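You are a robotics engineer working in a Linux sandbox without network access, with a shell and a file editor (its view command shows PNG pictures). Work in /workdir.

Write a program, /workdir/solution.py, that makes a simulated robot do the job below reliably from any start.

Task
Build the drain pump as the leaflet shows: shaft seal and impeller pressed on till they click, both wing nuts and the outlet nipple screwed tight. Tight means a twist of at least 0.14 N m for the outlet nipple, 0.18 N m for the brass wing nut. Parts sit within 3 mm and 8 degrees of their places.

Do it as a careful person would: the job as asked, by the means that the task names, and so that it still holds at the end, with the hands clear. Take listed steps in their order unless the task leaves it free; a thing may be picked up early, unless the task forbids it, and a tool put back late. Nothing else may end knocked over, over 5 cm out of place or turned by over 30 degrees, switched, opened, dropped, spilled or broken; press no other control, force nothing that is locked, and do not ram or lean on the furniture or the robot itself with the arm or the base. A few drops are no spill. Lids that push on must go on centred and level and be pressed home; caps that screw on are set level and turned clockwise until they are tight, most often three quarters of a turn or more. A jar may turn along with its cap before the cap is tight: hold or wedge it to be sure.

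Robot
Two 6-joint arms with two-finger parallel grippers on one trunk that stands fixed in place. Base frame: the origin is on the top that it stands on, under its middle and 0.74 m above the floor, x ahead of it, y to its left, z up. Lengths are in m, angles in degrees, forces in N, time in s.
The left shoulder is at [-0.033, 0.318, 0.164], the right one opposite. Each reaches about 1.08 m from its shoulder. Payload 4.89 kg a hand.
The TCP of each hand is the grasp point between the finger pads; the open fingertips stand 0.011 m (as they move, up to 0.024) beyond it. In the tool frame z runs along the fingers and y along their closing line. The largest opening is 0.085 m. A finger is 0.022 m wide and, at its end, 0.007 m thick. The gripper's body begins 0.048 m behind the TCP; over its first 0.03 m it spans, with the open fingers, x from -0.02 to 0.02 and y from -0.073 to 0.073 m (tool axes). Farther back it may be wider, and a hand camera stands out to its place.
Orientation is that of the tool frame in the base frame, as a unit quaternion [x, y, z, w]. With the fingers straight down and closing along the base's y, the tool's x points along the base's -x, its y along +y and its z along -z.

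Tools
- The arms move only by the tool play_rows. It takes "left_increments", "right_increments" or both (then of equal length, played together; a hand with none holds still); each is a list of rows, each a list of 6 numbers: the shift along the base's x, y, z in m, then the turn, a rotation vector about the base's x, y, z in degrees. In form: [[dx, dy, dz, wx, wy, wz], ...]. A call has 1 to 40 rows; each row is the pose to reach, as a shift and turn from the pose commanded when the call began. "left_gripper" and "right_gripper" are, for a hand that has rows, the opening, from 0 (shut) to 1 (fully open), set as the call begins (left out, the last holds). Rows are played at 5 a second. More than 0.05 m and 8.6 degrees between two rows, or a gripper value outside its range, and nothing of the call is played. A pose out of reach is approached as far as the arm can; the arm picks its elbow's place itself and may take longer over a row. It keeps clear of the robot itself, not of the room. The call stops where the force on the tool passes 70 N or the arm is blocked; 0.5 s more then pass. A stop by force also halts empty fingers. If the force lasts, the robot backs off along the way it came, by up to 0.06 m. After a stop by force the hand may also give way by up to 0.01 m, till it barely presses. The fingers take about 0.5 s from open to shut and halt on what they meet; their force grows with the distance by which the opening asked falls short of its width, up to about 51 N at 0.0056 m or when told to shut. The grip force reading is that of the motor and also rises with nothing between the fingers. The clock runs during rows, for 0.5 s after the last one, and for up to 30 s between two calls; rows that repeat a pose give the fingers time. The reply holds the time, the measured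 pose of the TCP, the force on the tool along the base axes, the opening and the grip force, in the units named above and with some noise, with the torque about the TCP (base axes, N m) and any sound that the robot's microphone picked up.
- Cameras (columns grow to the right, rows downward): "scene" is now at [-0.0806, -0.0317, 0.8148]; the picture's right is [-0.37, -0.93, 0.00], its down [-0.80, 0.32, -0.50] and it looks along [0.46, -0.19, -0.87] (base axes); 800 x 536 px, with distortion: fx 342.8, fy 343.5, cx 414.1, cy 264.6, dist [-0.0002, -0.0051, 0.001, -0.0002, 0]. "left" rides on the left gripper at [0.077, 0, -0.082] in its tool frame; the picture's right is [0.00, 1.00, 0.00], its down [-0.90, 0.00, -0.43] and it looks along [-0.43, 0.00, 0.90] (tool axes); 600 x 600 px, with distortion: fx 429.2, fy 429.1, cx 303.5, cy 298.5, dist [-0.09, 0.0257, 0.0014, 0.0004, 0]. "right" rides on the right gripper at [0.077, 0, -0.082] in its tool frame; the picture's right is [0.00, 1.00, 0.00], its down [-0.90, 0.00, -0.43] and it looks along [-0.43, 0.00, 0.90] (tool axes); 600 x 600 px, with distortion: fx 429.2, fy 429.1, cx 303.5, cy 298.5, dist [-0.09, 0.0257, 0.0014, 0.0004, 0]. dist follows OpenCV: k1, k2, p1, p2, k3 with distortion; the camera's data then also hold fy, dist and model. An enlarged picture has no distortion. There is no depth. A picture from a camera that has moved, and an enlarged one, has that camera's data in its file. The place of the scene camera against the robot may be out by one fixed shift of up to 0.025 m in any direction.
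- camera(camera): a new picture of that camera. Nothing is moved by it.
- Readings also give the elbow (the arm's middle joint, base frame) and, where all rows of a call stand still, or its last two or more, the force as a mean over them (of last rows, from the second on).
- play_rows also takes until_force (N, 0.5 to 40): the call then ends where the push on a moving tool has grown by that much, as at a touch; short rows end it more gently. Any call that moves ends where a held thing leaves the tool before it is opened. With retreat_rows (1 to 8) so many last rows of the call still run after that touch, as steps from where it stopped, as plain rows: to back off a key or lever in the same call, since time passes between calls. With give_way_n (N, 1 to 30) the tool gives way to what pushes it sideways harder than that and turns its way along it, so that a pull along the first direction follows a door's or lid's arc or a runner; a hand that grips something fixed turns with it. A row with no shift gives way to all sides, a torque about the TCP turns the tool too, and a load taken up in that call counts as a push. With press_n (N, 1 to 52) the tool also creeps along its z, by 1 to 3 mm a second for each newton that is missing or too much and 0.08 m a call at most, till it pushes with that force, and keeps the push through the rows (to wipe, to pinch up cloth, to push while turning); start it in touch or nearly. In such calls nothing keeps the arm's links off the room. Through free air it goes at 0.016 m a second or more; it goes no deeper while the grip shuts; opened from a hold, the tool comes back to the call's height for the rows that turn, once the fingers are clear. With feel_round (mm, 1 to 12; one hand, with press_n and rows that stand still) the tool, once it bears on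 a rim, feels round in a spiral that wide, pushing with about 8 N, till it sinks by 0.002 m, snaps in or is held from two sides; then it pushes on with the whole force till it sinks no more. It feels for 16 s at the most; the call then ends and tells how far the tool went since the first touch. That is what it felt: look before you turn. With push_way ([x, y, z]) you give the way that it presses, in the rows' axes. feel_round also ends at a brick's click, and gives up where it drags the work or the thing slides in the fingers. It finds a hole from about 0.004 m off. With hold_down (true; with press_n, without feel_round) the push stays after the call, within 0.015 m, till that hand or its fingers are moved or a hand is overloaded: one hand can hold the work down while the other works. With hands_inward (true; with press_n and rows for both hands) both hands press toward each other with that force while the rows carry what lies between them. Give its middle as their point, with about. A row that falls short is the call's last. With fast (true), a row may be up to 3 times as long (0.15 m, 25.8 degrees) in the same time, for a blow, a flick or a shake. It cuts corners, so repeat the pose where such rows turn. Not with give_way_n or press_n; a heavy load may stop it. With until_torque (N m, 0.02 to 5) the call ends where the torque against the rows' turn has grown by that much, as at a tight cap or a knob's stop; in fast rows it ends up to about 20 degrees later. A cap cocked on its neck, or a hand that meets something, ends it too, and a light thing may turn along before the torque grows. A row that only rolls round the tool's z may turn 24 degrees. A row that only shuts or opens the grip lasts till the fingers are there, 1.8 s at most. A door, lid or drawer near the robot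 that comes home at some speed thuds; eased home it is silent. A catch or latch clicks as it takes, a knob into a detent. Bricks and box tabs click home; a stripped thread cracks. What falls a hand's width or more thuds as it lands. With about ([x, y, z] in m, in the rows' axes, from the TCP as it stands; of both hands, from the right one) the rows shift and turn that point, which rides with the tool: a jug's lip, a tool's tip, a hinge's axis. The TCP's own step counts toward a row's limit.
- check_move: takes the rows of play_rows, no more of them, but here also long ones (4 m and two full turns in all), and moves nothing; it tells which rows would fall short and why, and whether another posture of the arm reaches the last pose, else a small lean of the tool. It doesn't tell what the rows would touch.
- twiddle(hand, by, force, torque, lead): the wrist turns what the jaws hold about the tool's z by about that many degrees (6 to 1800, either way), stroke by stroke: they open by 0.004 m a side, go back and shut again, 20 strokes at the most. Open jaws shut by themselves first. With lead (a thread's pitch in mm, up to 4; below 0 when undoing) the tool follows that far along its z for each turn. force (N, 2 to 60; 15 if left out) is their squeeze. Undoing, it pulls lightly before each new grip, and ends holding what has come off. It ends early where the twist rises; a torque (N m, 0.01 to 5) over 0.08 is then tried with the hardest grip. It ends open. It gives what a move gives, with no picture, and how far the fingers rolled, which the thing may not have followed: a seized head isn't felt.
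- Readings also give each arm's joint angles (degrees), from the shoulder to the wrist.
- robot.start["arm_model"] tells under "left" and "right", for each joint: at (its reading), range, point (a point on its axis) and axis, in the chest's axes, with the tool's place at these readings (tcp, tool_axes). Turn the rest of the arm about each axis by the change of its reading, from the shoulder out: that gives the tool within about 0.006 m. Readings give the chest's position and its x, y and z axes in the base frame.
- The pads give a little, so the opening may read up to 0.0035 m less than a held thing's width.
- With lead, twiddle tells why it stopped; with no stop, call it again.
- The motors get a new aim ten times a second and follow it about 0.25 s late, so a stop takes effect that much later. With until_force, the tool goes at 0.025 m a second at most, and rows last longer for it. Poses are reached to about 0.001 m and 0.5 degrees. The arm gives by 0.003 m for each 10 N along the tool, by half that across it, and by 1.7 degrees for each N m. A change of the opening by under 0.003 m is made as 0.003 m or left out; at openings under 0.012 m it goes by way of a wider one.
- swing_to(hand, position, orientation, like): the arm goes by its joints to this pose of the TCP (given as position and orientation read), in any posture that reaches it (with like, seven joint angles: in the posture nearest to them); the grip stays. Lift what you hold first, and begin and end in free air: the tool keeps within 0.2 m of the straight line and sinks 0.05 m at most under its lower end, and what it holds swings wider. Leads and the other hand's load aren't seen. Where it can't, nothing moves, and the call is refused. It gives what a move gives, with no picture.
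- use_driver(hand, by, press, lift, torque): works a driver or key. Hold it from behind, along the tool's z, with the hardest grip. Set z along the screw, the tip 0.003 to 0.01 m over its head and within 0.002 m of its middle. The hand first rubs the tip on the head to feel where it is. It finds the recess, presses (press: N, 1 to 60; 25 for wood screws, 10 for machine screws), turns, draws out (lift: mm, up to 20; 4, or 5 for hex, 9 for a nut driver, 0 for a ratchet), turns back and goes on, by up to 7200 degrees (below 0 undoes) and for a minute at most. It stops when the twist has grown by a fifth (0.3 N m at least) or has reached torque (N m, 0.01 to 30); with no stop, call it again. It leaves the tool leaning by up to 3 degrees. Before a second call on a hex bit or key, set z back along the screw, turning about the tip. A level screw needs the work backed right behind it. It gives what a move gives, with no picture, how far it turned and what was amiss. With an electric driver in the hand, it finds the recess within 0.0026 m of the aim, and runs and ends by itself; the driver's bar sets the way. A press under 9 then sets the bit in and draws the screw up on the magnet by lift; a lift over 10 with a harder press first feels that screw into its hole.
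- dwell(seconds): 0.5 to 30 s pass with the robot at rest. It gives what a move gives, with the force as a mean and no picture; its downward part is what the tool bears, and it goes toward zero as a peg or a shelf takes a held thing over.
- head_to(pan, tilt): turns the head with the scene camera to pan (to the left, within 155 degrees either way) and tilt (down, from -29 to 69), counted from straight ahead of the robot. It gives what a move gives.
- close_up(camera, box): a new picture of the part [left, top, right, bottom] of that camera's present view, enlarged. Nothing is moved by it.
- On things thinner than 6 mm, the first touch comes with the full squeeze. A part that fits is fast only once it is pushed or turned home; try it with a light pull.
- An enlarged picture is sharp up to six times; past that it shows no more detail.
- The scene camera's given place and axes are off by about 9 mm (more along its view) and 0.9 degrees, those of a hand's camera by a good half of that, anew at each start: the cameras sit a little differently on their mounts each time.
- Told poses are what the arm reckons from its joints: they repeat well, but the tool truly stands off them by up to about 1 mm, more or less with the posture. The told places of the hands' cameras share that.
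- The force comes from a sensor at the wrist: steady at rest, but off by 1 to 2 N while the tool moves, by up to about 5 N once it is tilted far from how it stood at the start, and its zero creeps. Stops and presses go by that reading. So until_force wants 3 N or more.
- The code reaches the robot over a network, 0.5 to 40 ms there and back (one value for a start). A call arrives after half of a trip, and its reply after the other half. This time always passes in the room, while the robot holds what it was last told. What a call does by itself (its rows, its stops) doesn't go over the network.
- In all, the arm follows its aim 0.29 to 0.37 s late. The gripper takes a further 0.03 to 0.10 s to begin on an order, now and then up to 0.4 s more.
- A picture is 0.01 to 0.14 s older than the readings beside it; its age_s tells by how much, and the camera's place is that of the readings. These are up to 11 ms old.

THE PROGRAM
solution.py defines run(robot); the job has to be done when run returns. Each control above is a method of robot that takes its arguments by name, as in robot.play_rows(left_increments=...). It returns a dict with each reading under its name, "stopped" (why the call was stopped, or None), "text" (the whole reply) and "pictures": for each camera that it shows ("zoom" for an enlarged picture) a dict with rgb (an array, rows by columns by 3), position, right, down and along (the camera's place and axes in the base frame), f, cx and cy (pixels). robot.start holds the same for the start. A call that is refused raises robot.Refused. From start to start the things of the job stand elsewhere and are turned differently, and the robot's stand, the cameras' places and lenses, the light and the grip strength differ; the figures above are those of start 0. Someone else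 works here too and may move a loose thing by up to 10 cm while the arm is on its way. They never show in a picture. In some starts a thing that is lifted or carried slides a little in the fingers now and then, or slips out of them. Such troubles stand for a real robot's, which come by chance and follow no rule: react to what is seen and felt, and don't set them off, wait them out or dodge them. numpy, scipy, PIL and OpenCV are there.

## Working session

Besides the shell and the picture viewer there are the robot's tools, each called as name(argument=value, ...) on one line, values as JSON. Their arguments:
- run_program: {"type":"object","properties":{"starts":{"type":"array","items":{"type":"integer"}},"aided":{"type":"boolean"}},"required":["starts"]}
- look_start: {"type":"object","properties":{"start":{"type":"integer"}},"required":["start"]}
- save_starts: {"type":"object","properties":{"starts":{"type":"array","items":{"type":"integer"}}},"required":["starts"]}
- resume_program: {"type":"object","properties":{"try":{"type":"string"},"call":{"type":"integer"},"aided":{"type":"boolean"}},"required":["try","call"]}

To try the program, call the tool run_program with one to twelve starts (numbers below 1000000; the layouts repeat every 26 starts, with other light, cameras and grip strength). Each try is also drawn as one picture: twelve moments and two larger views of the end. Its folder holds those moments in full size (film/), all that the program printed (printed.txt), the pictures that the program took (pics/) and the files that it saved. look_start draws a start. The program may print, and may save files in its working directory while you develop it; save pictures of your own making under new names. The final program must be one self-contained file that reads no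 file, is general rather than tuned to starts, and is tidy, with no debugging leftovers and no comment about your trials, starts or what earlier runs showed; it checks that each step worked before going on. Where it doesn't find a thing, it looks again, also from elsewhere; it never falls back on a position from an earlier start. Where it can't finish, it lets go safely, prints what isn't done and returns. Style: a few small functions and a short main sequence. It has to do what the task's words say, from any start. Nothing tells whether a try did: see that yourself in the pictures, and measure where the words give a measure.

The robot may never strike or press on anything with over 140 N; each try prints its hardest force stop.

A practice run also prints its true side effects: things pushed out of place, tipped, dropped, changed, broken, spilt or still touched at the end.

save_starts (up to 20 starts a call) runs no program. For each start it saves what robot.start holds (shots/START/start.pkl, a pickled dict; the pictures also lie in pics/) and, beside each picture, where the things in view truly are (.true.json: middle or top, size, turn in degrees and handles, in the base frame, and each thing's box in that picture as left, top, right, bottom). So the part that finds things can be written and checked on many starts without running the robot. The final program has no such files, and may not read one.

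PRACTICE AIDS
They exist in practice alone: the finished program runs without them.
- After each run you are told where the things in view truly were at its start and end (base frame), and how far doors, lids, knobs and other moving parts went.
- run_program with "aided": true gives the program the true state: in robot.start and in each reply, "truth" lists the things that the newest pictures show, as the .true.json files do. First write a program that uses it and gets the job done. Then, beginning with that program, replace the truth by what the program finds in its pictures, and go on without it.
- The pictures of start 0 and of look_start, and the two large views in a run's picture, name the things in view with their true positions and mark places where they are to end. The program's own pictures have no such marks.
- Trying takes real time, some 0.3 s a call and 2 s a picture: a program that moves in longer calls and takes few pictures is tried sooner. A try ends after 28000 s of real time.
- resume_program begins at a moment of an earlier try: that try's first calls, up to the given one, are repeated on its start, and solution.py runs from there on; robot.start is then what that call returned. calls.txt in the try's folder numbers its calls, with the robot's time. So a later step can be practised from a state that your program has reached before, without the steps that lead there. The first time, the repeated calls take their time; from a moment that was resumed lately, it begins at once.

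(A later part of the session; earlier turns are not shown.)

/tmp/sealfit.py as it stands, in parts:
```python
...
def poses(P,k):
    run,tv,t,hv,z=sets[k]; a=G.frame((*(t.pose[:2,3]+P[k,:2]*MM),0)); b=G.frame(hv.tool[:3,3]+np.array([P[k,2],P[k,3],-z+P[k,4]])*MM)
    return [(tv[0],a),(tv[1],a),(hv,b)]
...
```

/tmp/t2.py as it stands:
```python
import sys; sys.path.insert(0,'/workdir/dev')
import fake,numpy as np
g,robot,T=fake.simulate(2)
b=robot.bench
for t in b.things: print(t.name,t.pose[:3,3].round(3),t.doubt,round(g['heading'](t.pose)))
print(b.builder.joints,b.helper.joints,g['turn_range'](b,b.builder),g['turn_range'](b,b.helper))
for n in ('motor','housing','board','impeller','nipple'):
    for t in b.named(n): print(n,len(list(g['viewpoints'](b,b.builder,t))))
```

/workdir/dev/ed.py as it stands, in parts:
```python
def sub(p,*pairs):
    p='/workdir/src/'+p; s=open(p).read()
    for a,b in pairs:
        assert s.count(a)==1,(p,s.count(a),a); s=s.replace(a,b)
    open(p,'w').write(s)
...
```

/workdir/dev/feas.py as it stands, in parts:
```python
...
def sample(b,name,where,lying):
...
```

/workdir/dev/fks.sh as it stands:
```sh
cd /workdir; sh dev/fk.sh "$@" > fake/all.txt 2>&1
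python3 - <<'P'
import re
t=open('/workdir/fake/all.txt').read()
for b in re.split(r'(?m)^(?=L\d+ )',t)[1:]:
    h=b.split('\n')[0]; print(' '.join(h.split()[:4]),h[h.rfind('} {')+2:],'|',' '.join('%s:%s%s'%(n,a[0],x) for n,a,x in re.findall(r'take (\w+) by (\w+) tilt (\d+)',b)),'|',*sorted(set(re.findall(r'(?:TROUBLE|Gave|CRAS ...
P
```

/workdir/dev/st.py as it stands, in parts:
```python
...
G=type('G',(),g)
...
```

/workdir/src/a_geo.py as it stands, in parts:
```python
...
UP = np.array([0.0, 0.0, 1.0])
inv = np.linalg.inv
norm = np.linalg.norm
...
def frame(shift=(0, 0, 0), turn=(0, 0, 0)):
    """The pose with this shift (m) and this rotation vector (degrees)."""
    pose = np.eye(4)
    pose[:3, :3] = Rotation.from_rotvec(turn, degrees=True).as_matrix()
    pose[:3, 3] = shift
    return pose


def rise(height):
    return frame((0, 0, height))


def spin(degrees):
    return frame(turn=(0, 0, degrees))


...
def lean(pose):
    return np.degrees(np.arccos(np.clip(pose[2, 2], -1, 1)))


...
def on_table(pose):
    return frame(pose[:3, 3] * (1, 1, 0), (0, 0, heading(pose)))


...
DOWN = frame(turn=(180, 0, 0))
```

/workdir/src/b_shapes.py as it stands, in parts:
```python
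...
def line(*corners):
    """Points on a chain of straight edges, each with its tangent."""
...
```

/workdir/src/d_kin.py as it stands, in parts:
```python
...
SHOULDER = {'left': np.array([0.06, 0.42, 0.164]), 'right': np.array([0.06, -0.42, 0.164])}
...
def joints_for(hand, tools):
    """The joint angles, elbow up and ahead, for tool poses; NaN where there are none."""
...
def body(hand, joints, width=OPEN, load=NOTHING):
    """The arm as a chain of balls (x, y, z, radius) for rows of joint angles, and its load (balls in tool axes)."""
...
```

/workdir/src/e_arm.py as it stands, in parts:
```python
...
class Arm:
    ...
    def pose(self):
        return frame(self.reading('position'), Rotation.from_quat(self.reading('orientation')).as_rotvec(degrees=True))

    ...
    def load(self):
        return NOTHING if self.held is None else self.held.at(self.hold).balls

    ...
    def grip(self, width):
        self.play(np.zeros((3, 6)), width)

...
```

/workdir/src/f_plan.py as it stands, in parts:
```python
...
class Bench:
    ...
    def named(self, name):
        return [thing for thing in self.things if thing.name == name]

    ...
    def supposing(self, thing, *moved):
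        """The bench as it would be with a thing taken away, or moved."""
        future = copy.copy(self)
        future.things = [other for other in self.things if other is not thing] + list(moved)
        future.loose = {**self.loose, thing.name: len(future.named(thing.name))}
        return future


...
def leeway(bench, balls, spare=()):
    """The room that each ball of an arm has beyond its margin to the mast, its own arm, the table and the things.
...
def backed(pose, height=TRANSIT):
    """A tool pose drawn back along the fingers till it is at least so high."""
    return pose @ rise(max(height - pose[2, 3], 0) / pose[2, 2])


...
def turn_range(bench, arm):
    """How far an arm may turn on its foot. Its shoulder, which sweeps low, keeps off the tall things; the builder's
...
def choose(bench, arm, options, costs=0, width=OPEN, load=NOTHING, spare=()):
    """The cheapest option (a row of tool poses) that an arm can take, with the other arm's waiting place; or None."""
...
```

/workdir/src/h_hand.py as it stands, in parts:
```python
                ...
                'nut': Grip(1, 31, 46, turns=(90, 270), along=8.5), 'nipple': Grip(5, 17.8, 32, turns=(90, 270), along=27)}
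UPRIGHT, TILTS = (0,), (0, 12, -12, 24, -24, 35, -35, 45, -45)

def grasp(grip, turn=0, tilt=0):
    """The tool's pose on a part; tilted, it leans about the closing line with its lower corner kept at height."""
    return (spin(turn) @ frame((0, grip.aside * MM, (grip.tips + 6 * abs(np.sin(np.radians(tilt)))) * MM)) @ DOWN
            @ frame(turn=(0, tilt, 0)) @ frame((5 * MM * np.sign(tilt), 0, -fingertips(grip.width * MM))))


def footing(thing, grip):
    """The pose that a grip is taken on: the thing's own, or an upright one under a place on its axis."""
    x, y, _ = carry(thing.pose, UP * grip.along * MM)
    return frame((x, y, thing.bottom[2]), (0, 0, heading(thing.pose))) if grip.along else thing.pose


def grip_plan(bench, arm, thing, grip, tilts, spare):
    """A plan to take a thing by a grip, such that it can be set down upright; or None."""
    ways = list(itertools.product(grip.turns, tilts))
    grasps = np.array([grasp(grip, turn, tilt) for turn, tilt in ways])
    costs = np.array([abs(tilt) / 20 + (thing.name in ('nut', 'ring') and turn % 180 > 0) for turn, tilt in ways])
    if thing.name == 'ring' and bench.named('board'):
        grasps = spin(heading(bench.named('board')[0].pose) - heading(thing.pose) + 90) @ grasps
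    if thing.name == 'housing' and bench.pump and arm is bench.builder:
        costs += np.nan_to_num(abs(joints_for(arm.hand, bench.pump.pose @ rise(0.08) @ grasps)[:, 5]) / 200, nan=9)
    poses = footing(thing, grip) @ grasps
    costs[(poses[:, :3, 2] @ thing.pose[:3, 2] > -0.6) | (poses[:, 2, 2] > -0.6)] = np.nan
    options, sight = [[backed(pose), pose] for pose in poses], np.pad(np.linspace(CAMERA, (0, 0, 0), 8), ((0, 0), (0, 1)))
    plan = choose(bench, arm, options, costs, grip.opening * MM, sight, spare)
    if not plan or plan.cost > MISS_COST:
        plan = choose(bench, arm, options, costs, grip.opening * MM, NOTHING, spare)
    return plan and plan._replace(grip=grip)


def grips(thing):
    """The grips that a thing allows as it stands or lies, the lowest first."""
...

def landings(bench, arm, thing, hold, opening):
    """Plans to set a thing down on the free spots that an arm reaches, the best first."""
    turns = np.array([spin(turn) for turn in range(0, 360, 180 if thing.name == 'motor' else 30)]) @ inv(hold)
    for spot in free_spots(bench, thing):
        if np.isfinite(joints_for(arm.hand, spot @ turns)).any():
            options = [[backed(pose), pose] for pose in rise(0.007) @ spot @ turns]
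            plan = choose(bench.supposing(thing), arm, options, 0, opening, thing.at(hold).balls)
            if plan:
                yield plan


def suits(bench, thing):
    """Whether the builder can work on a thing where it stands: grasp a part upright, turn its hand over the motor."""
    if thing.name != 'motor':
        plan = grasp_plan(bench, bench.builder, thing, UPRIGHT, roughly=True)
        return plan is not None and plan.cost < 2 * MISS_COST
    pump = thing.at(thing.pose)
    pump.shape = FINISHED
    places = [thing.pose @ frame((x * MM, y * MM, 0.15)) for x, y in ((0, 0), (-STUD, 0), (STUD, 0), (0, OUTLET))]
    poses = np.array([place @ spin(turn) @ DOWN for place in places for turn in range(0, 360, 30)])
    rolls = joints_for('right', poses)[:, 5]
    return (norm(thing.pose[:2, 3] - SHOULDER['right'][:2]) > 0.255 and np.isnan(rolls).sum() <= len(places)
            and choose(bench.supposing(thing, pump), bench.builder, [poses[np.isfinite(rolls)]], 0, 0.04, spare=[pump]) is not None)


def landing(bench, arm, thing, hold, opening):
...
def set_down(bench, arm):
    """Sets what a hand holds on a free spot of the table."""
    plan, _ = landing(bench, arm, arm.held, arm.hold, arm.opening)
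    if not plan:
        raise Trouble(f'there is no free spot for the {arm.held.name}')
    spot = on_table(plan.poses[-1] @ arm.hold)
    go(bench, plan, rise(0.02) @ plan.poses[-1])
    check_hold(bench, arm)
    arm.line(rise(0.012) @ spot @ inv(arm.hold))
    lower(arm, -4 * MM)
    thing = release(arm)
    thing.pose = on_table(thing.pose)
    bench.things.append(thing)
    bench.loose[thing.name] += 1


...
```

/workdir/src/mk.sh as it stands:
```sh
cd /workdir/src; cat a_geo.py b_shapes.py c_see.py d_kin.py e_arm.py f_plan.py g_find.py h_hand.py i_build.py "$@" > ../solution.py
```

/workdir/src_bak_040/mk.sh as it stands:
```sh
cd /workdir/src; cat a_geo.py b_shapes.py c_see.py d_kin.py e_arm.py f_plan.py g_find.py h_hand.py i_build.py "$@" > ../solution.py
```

```bash
cd /workdir && ls runs | tail -40 | tr '\n' ' '; grep -n "STEP\|TROUBLE\|align\|motor" runs/036_start54*/log.txt | head -30 | cut -c1-200; diff src_bak_040/f_plan.py src/f_plan.py
```

```text
035_start42 035_start43 035_start44 035_start45 035_start46 035_start47 035_start48 035_start49 035_start50 036_start51 036_start52 036_start53 036_start54 036_start55 036_start56 036_start57 036_start58 036_start59 036_start60 036_start61 036_start62 037_start56 038_start56 039_start0 039_start30 039_start4 039_start8 040_start63 040_start64 040_start65 040_start66 040_start67 040_start68 040_start69 040_start70 040_start71 040_start72 040_start73 040_start74 041_start66 1:STEP 0 raise the hands call 0 t=0 cpu=0
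5:STEP 1 find the parts call 3 t=4 cpu=0
6:   seen motor (355.8 -358.2 0.0 | -43.8 lean 0.0) doubt 0.050 score 0.56
7:   seen motor (316.1 -346.7 0.0 | -43.2 lean 0.0) doubt 0.012 score 0.70
12:   inv motor (316.1 -346.7 0.0 | -43.2 lean 0.0) doubt 0.012 score 0.70
20:STEP 2 stand the motor ready call 15 t=26 cpu=14
21:   align motor 4 views (310.4 -341.6 0.0 | -43.2 lean 0.0) share 0.92 o001_cal mount [ 3.46 -1.07 -5.52  0.5  -0.01 -0.01]
23:STEP 3 put the seal on call 26 t=49 cpu=16
45:   track motor True (310.3 -341.9 0.0 | -43.3 lean 0.0) share 0.95 o014_pump
48:   track motor True (310.4 -341.9 0.0 | -43.3 lean 0.0) share 0.96 o016_pump
56:STEP 4 press the seal home call 73 t=113 cpu=20
57:   track motor True (310.5 -341.2 0.0 | -43.3 lean 0.0) share 0.91 o017_pump
63:STEP 5 put the impeller on call 81 t=123 cpu=20
82:   track motor True (310.7 -340.9 0.0 | -43.1 lean 0.0) share 0.92 o027_pump
85:   track motor True (310.9 -340.7 0.0 | -43.2 lean 0.0) share 0.91 o029_pump
90:STEP 6 press the impeller home call 122 t=167 cpu=23
91:   track motor True (310.8 -340.9 0.0 | -43.2 lean 0.0) share 0.90 o030_pump
97:STEP 7 lay the ring round the boss call 130 t=176 cpu=23
105:   track motor True (311.0 -341.4 0.0 | -43.3 lean 0.0) share 0.92 o033_pump
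107:   track motor True (310.9 -341.5 0.0 | -43.3 lean 0.0) share 0.91 o034_pump
113:STEP 8 put the housing on call 157 t=210 cpu=25
121:   track motor True (310.3 -341.2 0.0 | -43.4 lean 0.0) share 0.85 o040_pump
124:   track motor True (310.4 -341.1 0.0 | -43.4 lean 0.0) share 0.90 o042_pump
129:STEP 9 start the first wing nut call 181 t=239 cpu=27
131:TROUBLE there is no room for the fingers round the nut ['start_thread', 'fetch', 'take']
141:   track motor True (311.8 -341.3 0.0 | -43.3 lean 0.0) share 0.88 o048_pump
144:   track motor True (311.7 -341.5 0.0 | -43.3 lean 0.0) share 0.84 o050_pump
153:STEP 10 run the first wing nut down call 218 t=289 cpu=29
154:   track motor True (310.4 -341.4 0.0 | -43.1 lean 0.0) share 0.91 o051_pump
177:STEP 11 start the second wing nut call 246 t=362 cpu=30
18c18
<         self.glances, self.margin, self.mistaken, self.dropped = np.zeros(len(GROUND)), ROOMY, [], set()
---
>         self.glances, self.margin, self.mistaken, self.lost = np.zeros(len(GROUND)), ROOMY, [], set()
29c29
<         return (abs(across - 0.05) < 0.58) & (abs(ahead + 0.24) < 0.36) & ((abs(across) > 0.2) | (ahead < -0.05))
---
>         return (abs(across - 0.05) < 0.58) & (abs(ahead + 0.24) < 0.36) & ((abs(across) > 0.2) | (ahead < -0.11))
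48,49c48,49
< def thing_gaps(thing, balls):
<     """The gap between each ball and a thing, whose solids count as reaching down to the table."""
---
> def offsets(thing, points):
>     """How far points lie beside each of a thing's solids, and above it or under the thing's foot."""
51,53c51,66
<     u, v, w = np.moveaxis(carry(inv(thing.pose), balls[..., :3]), -1, 0)[..., None]
<     flat = np.hypot(np.maximum(abs(u - x) - half_x, 0), np.maximum(abs(v - y) - half_y, 0)) - r - thing.doubt
<     return np.hypot(np.maximum(flat, 0), np.maximum(w - top + 2 * MM, 0)).min(-1) - balls[..., 3]
---
>     u, v, w = np.moveaxis(carry(inv(thing.pose), points), -1, 0)[..., None]
>     return np.hypot(np.maximum(abs(u - x) - half_x, 0), np.maximum(abs(v - y) - half_y, 0)) - r, w - top, -w
> 
> 
> def thing_gaps(thing, balls):
>     """The gap between each ball and a thing, whose solids count as reaching down to its foot."""
>     beside, above, under = offsets(thing, balls[..., :3])
>     return np.hypot((beside - thing.doubt).clip(0), np.maximum(above + 2 * MM, under).clip(0)).min(-1) - balls[..., 3]
> 
> 
> def surface(things, points):
>     """The height of what lies under each point, or just over it: the table or a top of one of the things."""
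>     tops = [0 * points[..., 2]]
>     for beside, above, _ in (offsets(thing, points) for thing in things):
>         tops.append(np.where((beside <= 0) & (above > -4 * MM), points[..., 2:] - above, 0).max(-1))
>     return np.max(tops, 0)
228a242
>     grip: tuple = None
```

```bash
cd /workdir && cat >> /tmp/t2.py <<'E'
m=b.named('motor')[0]
print('suits',g['suits'](b,m))
for b.margin in (g['ROOMY'],g['TIGHT']):
  for a in (b.builder,b.helper):
    p=g['grasp_plan'](b,a,m,g['TILTS'][:3],True); print(a.hand,p and (p.cost,g['joints_for'](a.hand,p.poses).round()))
turns=np.arange(-120,60,6)
balls=g['body']('right',g['posture'](0,0,*g['DRAWN_IN'])+np.outer(turns,np.eye(6)[0]))
print(dict(zip(turns.tolist(),(g['thing_gaps'](m,balls[:,6:10]).min(1)*1000).round().tolist())))
E
python3 /tmp/t2.py | tail -6| cut -c1-600; cat dev/st.py
```

```text
left (np.float64(3.622076594784646), array([[ 62.,  45.,  49.,  93.,  90.,  19.],
       [ 62.,  48.,  59., 107.,  90.,  19.]]))
right None
left (np.float64(3.502076594784646), array([[ 62.,  45.,  49.,  93.,  90.,  19.],
       [ 62.,  48.,  59., 107.,  90.,  19.]]))
{-120: 108.0, -114: 96.0, -108: 86.0, -102: 77.0, -96: 69.0, -90: 63.0, -84: 50.0, -78: 39.0, -72: 31.0, -66: 27.0, -60: 26.0, -54: 29.0, -48: 35.0, -42: 45.0, -36: 57.0, -30: 70.0, -24: 85.0, -18: 100.0, -12: 116.0, -6: 130.0, 0: 143.0, 6: 153.0, 12: 161.0, 18: 168.0, 24: 175.0, 30: 181.0, 36: 188.0, 42: 193.0, 48: 198.0, 54: 202.0}
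"""load('030_start29',2) -> g, bench  (offline replay of planning and vision)"""
import sys,glob,pickle,json,numpy as np,cv2
sys.path.insert(0,'/workdir/dev')
from data import *
np.set_printoptions(precision=3,suppress=True,linewidth=170)
g=lib(*'a_geo b_shapes c_see d_kin e_arm f_plan g_find h_hand i_build x_dbg'.split())
y=open('/workdir/src/y.py').read(); exec(y[y.index('def _unflat'):y.index('def attempt')],g)
G=type('G',(),g)
def folder(run): return glob.glob('/workdir/runs/%s'%run)[0]
def load(run,k):
    s=g['_unflat'](pickle.load(open(folder(run)+'/state%02d.pkl'%k,'rb')),{}); s.pop('n')
    R=type('R',(),dict(start=s['builder']['reply']))(); b=g['Bench'](R)
    for a in ('builder','helper'): getattr(b,a).__dict__.update(s.pop(a))
    b.__dict__.update(s)
    for a in (b.builder,b.helper):
        if hasattr(a,'first_turn'): a.outmost=min(a.first_turn,g['OUTMOST'][a.hand])
    return b
def shot(run,n):
    f=glob.glob(folder(run)+'/o%03d_*.pkl'%n)[0]; vs,t=pickle.load(open(f,'rb')); out=[]
    for d in vs:
        v=object.__new__(g['View']); v.__dict__.update(d); v.screens=[g['_unflat'](x,{}) for x in d['screens']]; v.fields={}
        v.rgb=cv2.imread(pic(run,d['call']))[...,::-1].copy()
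        v.tones=np.sqrt(cv2.GaussianBlur(v.rgb.astype(np.float32),(0,0),1.0)+4); out.append(v)
    return out,g['_unflat'](t,{})
def pic(run,call):
    C=[int(l.split()[0]) for l in open(folder(run)+'/calls.txt') if 'close_up' in l]
    F=sorted(glob.glob(folder(run)+'/pics/*_zoom.png'),key=lambda f:int(f.split('/')[-1].split('_')[0]))
    return F[C.index(call)-len(C)]
```

```bash
cd /workdir && cat dev/ed.py && python3 - <<'E'
import sys; sys.path.insert(0,'dev')
from ed import *
sub('h_hand.py',("""    return (norm(thing.pose[:2, 3] - SHOULDER['right'][:2]) > 0.255 and np.isnan(rolls).sum() <= len(places)
            and choose(bench.supposing(thing, pump), bench.builder, [poses[np.isfinite(rolls)]], 0, 0.04, spare=[pump]) is not None)
""","""    return (norm(thing.pose[:2, 3] - SHOULDER['right'][:2]) > 0.255 and np.isnan(rolls).sum() <= len(places)
            and all(choose(bench.supposing(thing, stage), bench.builder, [poses[np.isfinite(rolls)]], 0, 0.04, spare=[stage])
                    for stage in (pump, thing)))
"""))
E
sh dev/fks.sh 2
```

```text
def sub(p,*pairs):
    p='/workdir/src/'+p; s=open(p).read()
    for a,b in pairs:
        assert s.count(a)==1,(p,s.count(a),a); s=s.replace(a,b)
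    open(p,'w').write(s)
def cut(p,a,b,new):
    p='/workdir/src/'+p; s=open(p).read(); i=s.index(a); j=s.index(b,i) if b else len(s)
    open(p,'w').write(s[:i]+new+s[j:])
L2 t=723 h=[0.02/0.04/0.13] cpu=24 {} | seal:r24 impeller:r12 nut:r12 ball:r35 nipple:r35 | 
```

```bash
cd /workdir && cat fake/2.txt | tr ';' '\n' | cut -c1-200
```

```text
L2 t=723 h=[0.02/0.04/0.13] cpu=24 motor [0.311, -0.342] r=0.26 turns {'left': [15, 90], 'right': [-150, 99]} {}
    find_parts t=68
 cal on motor 4 views, vis 1.0
 cal on motor 4 views, vis 1.0
 stand_motor t=123
 take seal by right tilt 24
 put seal [ 0.14 -0.12] by right
 UNSEEN ring 0.17
 take impeller by right tilt 12
 put impeller [ 0.23 -0.18] by right
 take nut by right tilt 12
 put nut [ 0.41 -0.51] by right
 take ball by right tilt 35
 put ball [ 0.17 -0.15] by right
 take nipple by right tilt 35
 put nipple [ 0.41 -0.51] by right
```

```bash
cd /workdir && cat > dev/feas2.py <<'E'
import sys; sys.argv=sys.argv[:1]; exec(open('/workdir/dev/feas.py').read())
import collections
def why(b,arm,t,grip,turn,tilt):
    p=G.footing(t,grip)@G.grasp(grip,turn,tilt); out=[]
    for tag,q in (('p',p),('h',p@G.rise(-.09)),('b',G.backed(p))):
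        j=G.joints_for(arm.hand,q)
        if np.isnan(j).any(): out.append(tag+':ik'); continue
        lo,hi=G.turn_range(b,arm)
        if not lo<j[0,0]<hi: out.append(tag+':turn'); continue
        l=G.leeway(b,G.body(arm.hand,j,grip.opening*.001),[t])[0]
        out.append(tag+(':ok' if l.min()>=0 else ':hit%d'%l.argmin()))
    return ' '.join(out)
for s in (63,64,65,66,68,70,72,73,74,69):
  for k in range(2):
    b=load('040_start%d'%s,9); b.things.remove(b.named('nut')[0]); b.margin=G.TIGHT
    t=sample(b,'nut','table',1); b.things.append(t); grip=G.grips(t)[0]
    ways=[(tu,ti) for tu in grip.turns for ti in (45,-45) if (G.footing(t,grip)@G.grasp(grip,tu,ti))[:3,2]@t.pose[:3,2]<-.6]
    print(s,t.pose[:2,3].round(2),' | '.join(a.hand[0]+' '+why(b,a,t,grip,*w) for a in (b.builder,b.helper) for w in ways))
E
python3 dev/feas2.py
```

```text
63 [0.08 0.22] r p:ik h:ik b:ik | r p:hit38 h:hit53 b:hit55 | l p:hit47 h:hit48 b:hit54 | l p:hit47 h:hit53 b:hit55
63 [ 0.1  -0.24] r p:hit53 h:hit53 b:ok | r p:hit51 h:hit57 b:ik | l p:ok h:ok b:ik | l p:ok h:ok b:ik
64 [ 0.4 -0.3] r p:hit47 h:hit47 b:hit51 | r p:hit47 h:hit47 b:hit51 | l p:hit40 h:hit47 b:ik | l p:hit40 h:hit47 b:ik
64 [ 0.5  -0.43] r p:hit47 h:hit47 b:hit51 | r p:hit53 h:hit47 b:hit51 | l p:hit40 h:hit40 b:hit51 | l p:hit40 h:hit40 b:hit51
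65 [ 0.38 -0.19] r p:hit54 h:hit54 b:hit54 | r p:hit53 h:hit55 b:hit55 | l p:hit39 h:hit40 b:hit54 | l p:hit39 h:hit40 b:hit55
65 [ 0.09 -0.15] r p:ok h:ok b:ok | r p:ok h:ok b:ok | l p:hit40 h:hit35 b:hit33 | l p:hit40 h:hit35 b:hit33
66 [0.05 0.11] r p:ok h:ok b:ik | r p:ok h:ok b:ik | l p:ik h:ik b:ik | l p:ik h:ik b:ik
66 [ 0.19 -0.03] r p:hit47 h:hit49 b:hit54 | r p:hit47 h:hit49 b:hit55 | l p:hit47 h:hit49 b:hit54 | l p:hit47 h:hit49 b:hit55
68 [ 0.1  -0.24] r p:ik h:hit53 b:ok | r p:ik h:hit55 b:ik | l p:ok h:ok b:ik | l p:ok h:ok b:ik
68 [ 0.26 -0.28] r p:ok h:hit47 b:hit50 | r p:ok h:hit53 b:hit52 | l p:hit39 h:hit40 b:hit50 | l p:hit39 h:hit40 b:hit52
70 [ 0.55 -0.39] r p:ok h:ok b:ik | r p:ok h:ok b:ik | l p:ik h:ik b:ik | l p:ik h:ik b:ik
70 [ 0.15 -0.21] r p:ik h:ok b:ok | r p:ik h:ok b:ok | l p:ok h:ok b:hit33 | l p:ok h:ok b:hit33
72 [ 0.08 -0.13] r p:hit50 h:hit57 b:ok | r p:hit50 h:hit56 b:ok | l p:hit50 h:hit57 b:ok | l p:hit50 h:hit56 b:ok
72 [ 0.42 -0.48] r p:ik h:ik b:ik | r p:ik h:ik b:ik | l p:hit38 h:hit25 b:hit25 | l p:hit38 h:hit25 b:hit25
73 [0.14 0.16] r p:ok h:ok b:ok | r p:ok h:ok b:ok | l p:ok h:ok b:ok | l p:ok h:ok b:ok
73 [ 0.23 -0.32] r p:ok h:ok b:ok | r p:ok h:ik b:ik | l p:ik h:ik b:ik | l p:ik h:ik b:ik
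74 [ 0.27 -0.43] r p:ik h:ik b:ok | r p:ik h:ik b:ok | l p:hit56 h:ok b:ok | l p:hit57 h:ok b:ok
74 [ 0.23 -0.4 ] r p:ik h:hit38 b:ok | r p:ik h:hit38 b:ok | l p:hit60 h:ok b:hit42 | l p:hit63 h:ok b:hit42
69 [ 0.41 -0.44] r p:ok h:ok b:ok | r p:ok h:ok b:ok | l p:ik h:ik b:ik | l p:ik h:ik b:ik
69 [ 0.23 -0.31] r p:ok h:ok b:ok | r p:ok h:ok b:ok | l p:hit38 h:hit38 b:ok | l p:hit38 h:hit38 b:ok
```

```bash
cd /workdir && python3 - <<'E'
import sys; sys.path.insert(0,'dev')
from ed import *
sub('h_hand.py',
("""    costs[(poses[:, :3, 2] @ thing.pose[:3, 2] > -0.6) | (poses[:, 2, 2] > -0.6)] = np.nan
""","""    camera_side, _, from_foot = (thing.pose[:3, 2] @ poses[:, :3, :3]).T
    costs[(poses[:, 2, 2] > -0.6) | (from_foot > 0.1) | thing.tipped & (camera_side < 0)] = np.nan
"""),
("UPRIGHT, TILTS = (0,), (0, 12, -12, 24, -24, 35, -35, 45, -45)","UPRIGHT, TILTS, STEEPEST = (0,), (0, 12, -12, 24, -24, 35, -35, 45, -45), 60"),
("""def landings(bench""","""def eased(hold):
    \"\"\"The hold that a thing is set down by: one taken lying is let go while it still leans, and rocks onto its foot.\"\"\"
    axis = np.cross(UP, -hold[2, :3])
    return hold @ frame(turn=axis / (norm(axis) + 1e-9) * max(lean(DOWN @ hold) - STEEPEST, 0))


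def landings(bench"""),
("else 30)]) @ inv(hold)","else 30)]) @ inv(eased(hold))"),
("""    spot = on_table(plan.poses[-1] @ arm.hold)
""","""    spot = on_table(plan.poses[-1] @ eased(arm.hold))
"""),
("arm.line(rise(0.012) @ spot @ inv(arm.hold))","arm.line(rise(0.012) @ spot @ inv(eased(arm.hold)))"),
)
E
cat > /tmp/t3.py <<'E'
import sys; sys.path.insert(0,'/workdir/dev')
from st import *
h=G.DOWN@G.frame(turn=(0,90,0))@G.spin(40); print(G.lean(G.DOWN@h),G.lean(G.DOWN@G.eased(h)))
E
python3 /tmp/t3.py; (python3 dev/feas.py nut,table,1 seal,table,1 nipple,table,1 & python3 dev/feas.py nut,near,1 nut,plate,1 nut,board,1; wait)
```

```text
89.99999999999999 60.00000003
nut,near,1 ---rr-----rl-r--l-lr 4s
nut,table,1 -lrr-llrlrrlrrrr--rr 5s
nut,plate,1 -----------------l-r 4s
seal,table,1 rrlrl-lrrrrr-rlr-rrr 6s
nut,board,1 lllllrrrrrrrrrrrrrrl 6s
nipple,table,1 rrrr--rr-rr-rrrrrlr- 6s
```

```bash
cd /workdir && grep -c "" /dev/null; for r in runs/03[0-6]_start* runs/040_start*; do n=$(grep -c "slipped" $r/log.txt 2>/dev/null); [ "${n:-0}" -gt 0 ] && { echo "$r"; grep -m3 "TROUBLE.*slipped" $r/log.txt | cut -c1-170; }; done; ls -d runs/03[0-6]_start* runs/040_start* | wc -l
```

```text
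0
runs/030_start28
TROUBLE the seal slipped from the fingers ['lay_on_shaft', 'fetch', 'make_handy', 'relocate', 'take']
runs/030_start30
TROUBLE the seal slipped from the fingers ['lay_on_shaft', 'fetch', 'take']
runs/030_start31
TROUBLE the ring slipped from the fingers ['lay_ring', 'fetch', 'make_handy', 'relocate', 'take']
runs/030_start36
TROUBLE the ring slipped from the fingers ['lay_ring', 'fetch', 'make_handy', 'relocate', 'take']
runs/034_start28
TROUBLE the housing slipped from the fingers ['lay_housing', 'fetch', 'take', 'check_hold']
runs/035_start47
TROUBLE the seal slipped from the fingers ['lay_on_shaft', 'fetch', 'make_handy', 'relocate', 'take', 'check_hold']
TROUBLE the nut slipped from the fingers ['start_thread', 'fetch', 'take', 'check_hold']
runs/036_start58
TROUBLE the housing slipped from the fingers ['lay_housing', 'fetch', 'take', 'check_hold']
TROUBLE the housing slipped from the fingers ['lay_housing', 'fetch', 'take', 'check_hold']
runs/040_start72
TROUBLE the nut slipped from the fingers ['start_thread', 'fetch', 'make_handy', 'relocate', 'take', 'check_hold']
55
```

```bash
cd /workdir && for r in runs/03[0-6]_start* runs/040_start*; do grep -H "left the tool" $r/log.txt | cut -c1-220; done; echo; for r in runs/036_start* runs/040_start*; do echo -n "${r#runs/}: "; grep "TROUBLE" $r/log.txt | cut -c9-70 | cut -d'[' -f1 | sort | uniq -c | tr -s ' ' | tr '\n' ';'; echo; done
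```

```text
runs/030_start28/log.txt:  r:press_hom #127 t=246 (311.4 -341.8 111.5 | -3.2 lean 0.1) w=10.1 g=0 F=[0.1 0.4 0.3] T=[-0.09  0.02  0.01] stopped in row 3 (right hand): the held thing left the tool; the commanded pose is n
runs/030_start28/log.txt:  r:follow  #194 t=335 (328.1 -322.4 149.6 | -42.9 lean 0.3) w=0.0 g=31 F=[ 0.7  0.1 -0.1] T=[-0.02  0.09  0.01] stopped in row 16 (right hand): the held thing left the tool; the commanded pose i
runs/030_start28/log.txt:TROUBLE the right arm was stopped on its way: stopped in row 16 (right hand): the held thing left the tool; the commanded pose is now the measured one ['lay_ring', 'line_up', 'hover', 'go', 'trav
runs/030_start30/log.txt:  r:line_up #173 t=237 (191.9 -4.9 121.7 | 108.4 lean 0.1) w=0.0 g=36 F=[-0.6 -1.1  0.4] T=[ 0.15 -0.08  0.02] stopped in row 2 (right hand): the held thing left the tool; the commanded pose is n
runs/034_start28/log.txt:  r:take    #206 t=320 (518.7 -461.0 110.5 | -157.9 lean 0.4) w=0.0 g=30 F=[-0.2 -0.2  0.5] T=[-0.01 -0.03 -0.01] stopped in row 7 (right hand): the held thing left the tool; the commanded pose i
runs/034_start29/log.txt:  r:follow  #43 t=93 (169.7 179.5 116.5 | -168.2 lean 0.5) w=0.0 g=42 F=[-0.7 -0.2  2.7] T=[ 0.01 -0.04  0.01] stopped in row 19 (right hand): the held thing left the tool; the commanded pose is 
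runs/034_start29/log.txt:  r:follow  #45 t=95 (169.1 180.6 141.3 | -168.2 lean 0.3) w=0.0 g=42 F=[ 0.1 -0.1 -0.7] T=[0.01 0.01 0.  ] stopped in row 2 (right hand): the held thing left the tool; the commanded pose is now 
runs/035_start39/log.txt:  r:follow  #162 t=214 (414.5 -339.8 201.2 | 129.2 lean 0.4) w=0.0 g=32 F=[ 0.4 -1.   0. ] T=[0.15 0.05 0.  ] stopped in row 7 (right hand): the held thing left the tool; the commanded pose is no
runs/035_start42/log.txt:  r:press_hom #155 t=241 (378.9 -539.8 151.7 | 58.5 lean 0.2) w=9.0 g=0 F=[-0.3  0.1 -0.5] T=[-0.01 -0.03  0.  ] stopped in row 4 (right hand): the held thing left the tool; the commanded pose is
runs/035_start43/log.txt:  l:follow  #43 t=85 (278.5 -5.7 417.1 | 144.6 lean 0.3) w=0.0 g=31 F=[ 1.2 -0.1 -0.6] T=[0.01 0.14 0.  ] stopped in row 14 (left hand): the held thing left the tool; the commanded pose is now th
runs/035_start44/log.txt:  r:follow  #230 t=341 (349.0 -428.4 209.0 | 49.4 lean 0.2) w=0.0 g=29 F=[ 0.4 -0.5 -0.4] T=[0.08 0.01 0.02] stopped in row 4 (right hand): the held thing left the tool; the commanded pose is now
runs/035_start45/log.txt:  r:follow  #273 t=425 (377.6 -388.0 199.6 | 44.6 lean 11.7) w=0.0 g=41 F=[-0.4  0.6 -0.1] T=[-0.12 -0.06  0.03] stopped in row 3 (right hand): the held thing left the tool; the commanded pose is
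runs/035_start47/log.txt:  r:take    #261 t=400 (395.3 -434.6 76.2 | 158.6 lean 0.3) w=0.0 g=42 F=[-0.4  0.1 -0.8] T=[-0.01 -0.05 -0.01] stopped in row 6 (right hand): the held thing left the tool; the commanded pose is 
runs/035_start48/log.txt:  r:follow  #64 t=110 (288.7 -47.1 211.6 | 159.0 lean 0.1) w=15.5 g=0 F=[0.3 0.4 0.2] T=[-0.08  0.03  0.  ] stopped in row 4 (right hand): the held thing left the tool; the commanded pose is now 
runs/035_start48/log.txt:  r:press_hom #159 t=248 (317.4 -356.8 146.9 | -153.0 lean 0.2) w=9.7 g=0 F=[ 0.2  0.1 -0.3] T=[0.   0.02 0.  ] stopped in row 4 (right hand): the held thing left the tool; the commanded pose is 
runs/036_start51/log.txt:  r:press_hom #172 t=289 (350.6 -360.1 147.7 | -154.3 lean 0.5) w=8.0 g=0 F=[-0.2 -0.3  1. ] T=[ 0.06 -0.03  0.  ] stopped in row 4 (right hand): the held thing left the tool; the commanded pose 
runs/036_start53/log.txt:  r:press_hom #121 t=190 (337.6 -412.0 151.6 | 83.0 lean 0.5) w=9.2 g=0 F=[ 0.4  0.2 -0.7] T=[-0.02  0.   -0.02] stopped in row 4 (right hand): the held thing left the tool; the commanded pose is
runs/036_start57/log.txt:  r:press_hom #196 t=279 (230.6 119.6 144.5 | 168.3 lean 0.1) w=10.0 g=0 F=[0.4 0.4 0.1] T=[-0.05  0.06 -0.02] stopped in row 4 (right hand): the held thing left the tool; the commanded pose is n
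runs/036_start58/log.txt:  r:press_hom #114 t=166 (297.9 -252.2 143.3 | 138.5 lean 0.1) w=8.3 g=0 F=[-0.3  0.3 -0.3] T=[-0.03 -0.02  0.01] stopped in row 3 (right hand): the held thing left the tool; the commanded pose i
runs/036_start58/log.txt:  r:take    #172 t=243 (732.1 -506.8 84.9 | -28.0 lean 0.3) w=0.0 g=28 F=[ 0.2  0.  -0.2] T=[ 0.01  0.02 -0.01] stopped in row 4 (right hand): the held thing left the tool; the commanded pose is 
runs/036_start58/log.txt:  r:take    #187 t=266 (733.3 -505.2 84.8 | -25.8 lean 0.0) w=0.0 g=31 F=[-0.2  0.2 -0.3] T=[ 0.   -0.02 -0.04] stopped in row 4 (right hand): the held thing left the tool; the commanded pose is 
runs/036_start59/log.txt:  r:press_hom #100 t=154 (346.3 -415.9 148.7 | 59.2 lean 0.3) w=9.6 g=0 F=[-0.2 -0.3  0.1] T=[ 0.04 -0.02  0.  ] stopped in row 3 (right hand): the held thing left the tool; the commanded pose is
runs/040_start63/log.txt:  r:press_hom #169 t=265 (167.9 -92.1 146.4 | -75.9 lean 0.2) w=9.9 g=0 F=[-0.1  0.1  0.6] T=[-0.01 -0.05 -0.02] stopped in row 3 (right hand): the held thing left the tool; the commanded pose is
runs/040_start67/log.txt:  l:go_straig #149 t=291 (260.0 90.1 51.4 | 111.1 lean 0.5) w=0.0 g=10 F=[ 1.3 -0.8  0.4] T=[ 0.13  0.19 -0.02] stopped in row 2 (left hand): the held thing left the tool; the commanded pose is n
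runs/040_start68/log.txt:  r:press_hom #75 t=107 (378.7 -538.5 132.9 | 168.9 lean 0.5) w=10.0 g=0 F=[ 0.4 -0.5 -0.3] T=[ 0.09  0.03 -0.01] stopped in row 4 (right hand): the held thing left the tool; the commanded pose i
runs/040_start68/log.txt:  r:follow  #244 t=352 (417.0 -446.2 116.2 | -128.5 lean 0.5) w=0.0 g=33 F=[-0.2 -0.7  0.3] T=[ 0.07 -0.03 -0.02] stopped in row 12 (right hand): the held thing left the tool; the commanded pose 
runs/040_start69/log.txt:  r:follow  #230 t=352 (200.5 -64.1 51.7 | -11.6 lean 0.1) w=0.0 g=31 F=[ 0.1 -0.1 -0.1] T=[ 0.    0.03 -0.02] stopped in row 15 (right hand): the held thing left the tool; the commanded pose is 
runs/040_start69/log.txt:  r:follow  #311 t=507 (395.9 -245.6 51.4 | -95.8 lean 0.2) w=0.0 g=35 F=[-0.8 -0.9 -0.4] T=[ 0.1  -0.13  0.  ] stopped in row 4 (right hand): the held thing left the tool; the commanded pose is 
runs/040_start71/log.txt:  r:follow  #235 t=365 (129.8 -29.2 89.4 | 43.9 lean 0.5) w=0.0 g=28 F=[-0.1 -0.2  0.9] T=[ 0.03 -0.02  0.01] stopped in row 8 (right hand): the held thing left the tool; the commanded pose is no
runs/040_start71/log.txt:  r:follow  #409 t=806 (369.7 -325.2 62.0 | 111.5 lean 0.2) w=0.0 g=32 F=[-0.2 -0.2  0.4] T=[ 0.04 -0.04 -0.01] stopped in row 9 (right hand): the held thing left the tool; the commanded pose is 
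runs/040_start72/log.txt:  r:take    #250 t=379 (296.5 -505.3 50.9 | 54.4 lean 23.9) w=0.0 g=32 F=[-0.9 -1.4 -0.8] T=[ 0.13 -0.13 -0.06] stopped in row 4 (right hand): the held thing left the tool; the commanded pose is 

036_start51:  6 the nut is not on its thread ; 1 the nut sits askew in the fingers ;
036_start52: 
036_start53:  1 the nut was not under the hand ; 1 the nut was not where it had been seen ;
036_start54:  1 there is no room for the fingers round the nut ;
036_start55:  1 the seal does not go down to its seat ;
036_start56:  1 the left hand did not get where it should ; 7 the right arm was held up on its way ;
036_start57:  1 the impeller was not under the hand ; 1 the impeller was not where it had been seen ; 1 the seal does not go down to its seat ;
036_start58:  2 the housing slipped from the fingers ;
036_start59: 
036_start60: 
036_start61:  1 the seal was not under the hand ; 1 the seal was not where it had been seen ;
036_start62:  1 the housing sits askew in the fingers ; 1 the seal does not go down to its seat ;
040_start63: 
040_start64:  1 the nipple was not where it had been seen ; 1 the nut was not where it had been seen ;
040_start65:  1 there is no room for the fingers round the nut ;
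040_start66: 
040_start67:  1 the ball sits askew in the fingers ; 1 the left arm was held up on its way ; 1 the left hand met something ;
040_start68:  1 the nut was not under the hand ; 1 the nut was not where it had been seen ; 1 the right arm was held up on its way ;
040_start69:  2 the right arm was held up on its way ;
040_start70:  1 the nut was not under the hand ; 1 the nut was not where it had been seen ;
040_start71:  5 found no nut ; 3 the nut was not where it had been seen ; 2 the right arm was held up on its way ;
040_start72:  1 the nut slipped from the fingers ; 1 the nut was not under the hand ; 1 the nut was not where it had been seen ;
040_start73: 
040_start74:  1 neither hand can move the nut ; 2 neither hand can move the seal ; 3 the nut was not where it had been seen ; 2 the seal was not where it had been seen ;
```

```bash
cd /workdir && cat src/z.py | head -5; grep STEP runs/040_start71/log.txt; grep STEP runs/040_start66/log.txt; cat > src/z.py <<'E'
RESUME=('040_start71',11)
STEPS=STEPS[:12]
E
sh src/mk.sh x_dbg.py y.py z.py
```

```text
RESUME=('040_start66',9)
SCENES=[('nut',('board',-70,0,45,90),0),('nut',('table',0,0,40,30),44),('nut',('pump',52,35,60,90),0),('nut',('board',-66,8,45,70),20),
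 ('nipple',('table',0,0,60,0),44),('nipple',('board',-75,0,45,0),0),('ball',('board',-70,0,30,0),0)]

def _target(bench,where):
STEP 0 raise the hands call 0 t=0 cpu=0
STEP 1 find the parts call 3 t=4 cpu=0
STEP 2 stand the motor ready call 20 t=43 cpu=17
STEP 3 put the seal on call 62 t=125 cpu=24
STEP 4 press the seal home call 86 t=153 cpu=27
STEP 5 put the impeller on call 94 t=163 cpu=27
STEP 6 press the impeller home call 137 t=216 cpu=29
STEP 7 lay the ring round the boss call 146 t=227 cpu=30
STEP 8 put the housing on call 193 t=288 cpu=32
STEP 9 start the first wing nut call 220 t=335 cpu=35
STEP 10 run the first wing nut down call 517 t=1066 cpu=214
STEP 11 start the second wing nut call 545 t=1145 cpu=215
STEP 0 raise the hands call 0 t=0 cpu=0
STEP 1 find the parts call 3 t=4 cpu=0
STEP 2 stand the motor ready call 14 t=24 cpu=14
STEP 3 put the seal on call 25 t=48 cpu=15
STEP 4 press the seal home call 50 t=79 cpu=17
STEP 5 put the impeller on call 58 t=89 cpu=17
STEP 6 press the impeller home call 98 t=134 cpu=20
STEP 7 lay the ring round the boss call 107 t=145 cpu=20
STEP 8 put the housing on call 154 t=208 cpu=22
STEP 9 start the first wing nut call 179 t=240 cpu=24
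STEP 10 run the first wing nut down call 210 t=281 cpu=26
STEP 11 start the second wing nut call 238 t=357 cpu=26
STEP 12 run the second wing nut down call 270 t=401 cpu=28
STEP 13 tighten the wing nuts call 298 t=476 cpu=29
STEP 14 put the ball in call 470 t=704 cpu=35
STEP 15 start the nipple call 516 t=761 cpu=37
STEP 16 run the nipple down call 549 t=804 cpu=39
STEP 17 tighten the nipple call 564 t=840 cpu=40
```

resume_program(try="040_start71", call=545)

```text
start 71: the program ran to its end; ended at 1264 s after 72 calls; force stops 0; side effects: none; picture: runs/042_start71/film.png
truly, at the start (base frame, m): drain pump motor middle [0.213, -0.339, 0.056], turned -106.0 degrees; sealing ring middle [0.134, -0.058, 0.022], turned -9.0 degrees; pump housing middle [0.664, -0.524, 0.029], turned 134.0 degrees; check ball middle [0.26, -0.444, 0.008], turned -28.0 degrees; shaft seal middle [0.21, -0.183, 0.006], turned 35.0 degrees; impeller middle [0.085, -0.233, 0.007], turned -134.0 degrees; brass wing nut middle [0.481, -0.411, 0.009], turned -123.0 degrees; brass wing nut middle [0.319, -0.397, 0.009], turned 27.0 degrees; outlet nipple middle [0.604, -0.609, 0.02], turned 172.0 degrees; leaflet middle [0.52, -0.159, 0.133], turned -41.0 degrees
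truly, at the end (base frame, m): drain pump motor middle [0.231, 0.12, 0.056], turned -106.0 degrees; sealing ring middle [0.23, 0.12, 0.069], turned -25.0 degrees; pump housing middle [0.21, 0.126, 0.1], turned -106.0 degrees; check ball middle [0.26, -0.444, 0.008], turned -28.0 degrees; impeller middle [0.231, 0.12, 0.091], turned -66.0 degrees; brass wing nut middle [0.216, 0.07, 0.117], turned -99.0 degrees; brass wing nut middle [0.245, 0.17, 0.113], turned -70.0 degrees; outlet nipple middle [0.604, -0.609, 0.02], turned 172.0 degrees; small parts board middle [0.164, -0.061, 0.01], turned -9.0 degrees; leaflet middle [0.52, -0.159, 0.133], turned -41.0 degrees
END t=1264 pics=25 cpu=18
```

```bash
cd /workdir && cut -c1-200 runs/042_start71/log.txt | head -70
```

```text
STEP 11 start the second wing nut call 545 t=0 cpu=1
   seen nipple (603.4 -611.0 0.0 | -0.0 lean 0.0) doubt 0.012 score 0.72
   lumps nut call 550: []
   seen board (137.3 -48.6 0.0 | 81.2 lean 0.0) doubt 0.012 score 0.54
   seen motor (231.0 121.3 0.0 | -106.2 lean 0.0) doubt 0.012 score 0.75
   lumps nut call 554: [[139, -46, 17], [239, 160, 127]]
   tumbled nut at [139. -46.  17.] (130.8 -48.3 14.9 | 82.9 lean 85.5) share 0.47 o001_tum
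   tumbled nut at [239. 160. 127.] (244.5 170.5 104.9 | 108.5 lean 2.2) share 0.77 o002_tum
   track nut True (241.9 166.5 111.3 | 108.6 lean 2.1) share 0.88 o003_nut
   seen board (202.6 -69.4 0.0 | -8.7 lean 0.0) doubt 0.012 score 0.77
   seen motor (229.6 120.9 0.0 | -106.0 lean 0.0) doubt 0.012 score 0.82
   lumps nut call 559: [[200, -67, 25], [141, -51, 17], [965, -616, 8]]
   tumbled nut at [200. -67.  25.] (201.7 -68.8 14.6 | 123.5 lean 16.3) share 0.39 o004_tum
   tumbled nut at [141. -51.  17.] (133.9 -50.3 8.9 | -99.3 lean 61.2) share 0.67 o005_tum
   track nut True (133.0 -48.9 15.3 | -99.9 lean 61.4) share 0.74 o006_nut
   seen nut (133.0 -48.9 15.3 | -99.9 lean 61.4) doubt 0.012 score 0.67
   track nut True (132.6 -47.4 15.6 | -97.3 lean 63.9) share 0.75 o007_nut
   track nut True (132.6 -47.4 15.7 | -97.6 lean 65.6) share 0.79 o008_nut
  r:reach_rou #568 t=1190 (140.0 -48.2 44.5 | -7.7 lean 11.9) w=46.0 g=0 F=[0.7 0.6 0.7] T=[-0.09  0.12 -0.03]  
  r:reach_rou #569 t=1191 (140.1 -48.3 41.4 | -7.7 lean 11.9) w=46.0 g=0 F=[0.4 0.5 0.8] T=[-0.06  0.07 -0.02]  
  r:take    #571 t=1194 (135.2 -47.3 66.3 | -7.6 lean 11.9) w=32.0 g=39 F=[1.  0.3 0.1] T=[-0.02  0.14 -0.03]  
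   holds nut True (126.9 -46.1 40.2 | -97.3 lean 70.8) share 0.79 o009_held hold (-0.1 -21.9 16.6 | 88.7 lean 82.6)
   holds nut True (259.6 -180.5 25.6 | 52.4 lean 22.2) share 0.84 o010_held hold (-0.0 -22.2 17.4 | 88.4 lean 82.2)
  r:set_down #577 t=1205 (271.3 -188.5 36.5 | 141.5 lean 60.0) w=32.0 g=39 F=[-1.   0.7  3.6] T=[-0.26 -0.39  0.02]  
  r:lower   #578 t=1207 (271.5 -188.5 26.6 | 141.5 lean 60.0) w=32.0 g=39 F=[-0.4  0.2  4.3] T=[-0.19 -0.32 -0.01] stopped in row 7 (right hand): the force on the tool changed by as much as was asked;
  r:release #580 t=1210 (305.9 -215.0 52.1 | 141.5 lean 60.0) w=46.3 g=0 F=[-0.7  0.9  3.4] T=[-0.26 -0.32  0.05]  
   track nut True (262.5 -181.1 0.0 | 52.9 lean 0.0) share 0.80 o011_nut
   track nut True (262.5 -181.0 0.0 | 52.8 lean 0.0) share 0.78 o012_nut
  r:reach_rou #587 t=1222 (263.0 -180.8 29.3 | -127.3 lean 0.2) w=28.3 g=0 F=[0.2 0.7 0.9] T=[-0.07  0.04  0.01]  
  r:reach_rou #588 t=1223 (262.8 -180.8 26.4 | -127.3 lean 0.2) w=28.3 g=0 F=[0.  0.5 1. ] T=[-0.05  0.    0.  ]  
  r:take    #590 t=1226 (262.7 -181.0 51.2 | -127.3 lean 0.2) w=14.8 g=39 F=[0.2 0.2 0. ] T=[ 0.    0.04 -0.02]  
   holds nut True (262.6 -181.3 25.1 | 52.4 lean 0.0) share 0.94 o013_held hold (0.3 0.1 26.1 | -179.7 lean 0.2)
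   holds nut True (216.0 68.2 143.6 | -157.5 lean 0.0) share 0.76 o014_held hold (-0.0 0.3 26.4 | -168.0 lean 0.3)
   track motor True (230.9 121.3 0.0 | -106.3 lean 0.0) share 0.90 o015_pump
  r:line_up #597 t=1235 (216.7 71.4 145.3 | 45.6 lean 0.3) w=14.3 g=39 F=[0.4 0.3 0.4] T=[-0.02  0.07  0.  ]  
   holds nut True (216.7 71.9 120.0 | -147.0 lean 0.0) share 0.88 o016_held hold (0.3 0.4 25.3 | -167.4 lean 0.3)
   track motor True (230.5 121.2 0.0 | -106.2 lean 0.0) share 0.84 o017_pump
  r:line_up #601 t=1236 (216.2 70.3 138.3 | 46.4 lean 0.3) w=14.3 g=39 F=[0.6 0.4 0.4] T=[-0.03  0.09  0.  ]  
  r:lower   #603 t=1239 (216.1 70.1 135.0 | 46.4 lean 0.3) w=14.3 g=39 F=[0.7 0.  1.1] T=[0.07 0.13 0.01] stopped in row 5 (right hand): the force on the tool changed by as much as was asked; the comm
  r:start_thr #604 t=1247 (216.3 69.8 133.8 | 96.5 lean 0.3) w=14.3 g=39 F=[-0.5 -1.   6.3] T=[-0.06  0.08  0.03]  
  r:start_thr #605 t=1248 (216.3 69.8 133.8 | 96.5 lean 0.3) w=14.3 g=39 F=[0.4 0.2 1.1] T=[0.   0.07 0.03]  
  r:start_thr #607 t=1251 (216.3 69.8 133.8 | 96.5 lean 0.3) w=14.3 g=39 F=[ 0.7  0.8 -5.2] T=[0.   0.04 0.03]  
  r:start_thr #609 t=1253 (216.3 69.8 133.8 | 96.5 lean 0.3) w=14.3 g=39 F=[ 0.2  0.  -2.8] T=[-0.05  0.05  0.03]  
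  r:release #611 t=1256 (216.0 69.8 185.0 | 96.5 lean 0.3) w=28.3 g=0 F=[ 0.2  0.1 -0.3] T=[-0.01  0.05 -0.03]  
  r:free_hand #612 t=1258 (216.8 69.7 199.5 | 96.5 lean 0.3) w=28.3 g=0 F=[-0.1  0.4  0.4] T=[-0.04 -0.01 -0.01]  
  l:free_hand #613 t=1259 (386.0 368.3 419.6 | -165.2 lean 0.4) w=68.4 g=0 F=[-0.1 -0.2 -0.5] T=[ 0.02 -0.01  0.01]  
  r:free_hand #614 t=1260 (216.8 69.9 200.5 | 96.5 lean 0.3) w=28.3 g=0 F=[ 0.1  0.5 -0.1] T=[-0.05  0.01 -0.02]  
  l:free_hand #615 t=1261 (386.0 368.3 419.6 | -165.2 lean 0.4) w=68.4 g=0 F=[ 0.2  0.1 -0.3] T=[-0.03  0.03  0.01]  
  r:withdraw #616 t=1263 (216.9 70.0 299.7 | 96.5 lean 0.3) w=28.3 g=0 F=[ 0.1  0.3 -0.3] T=[-0.03  0.02  0.  ]  
  l:withdraw #617 t=1264 (386.0 368.3 419.6 | -165.2 lean 0.4) w=68.4 g=0 F=[ 0.  -0.3 -0.5] T=[0.04 0.   0.  ]  
```

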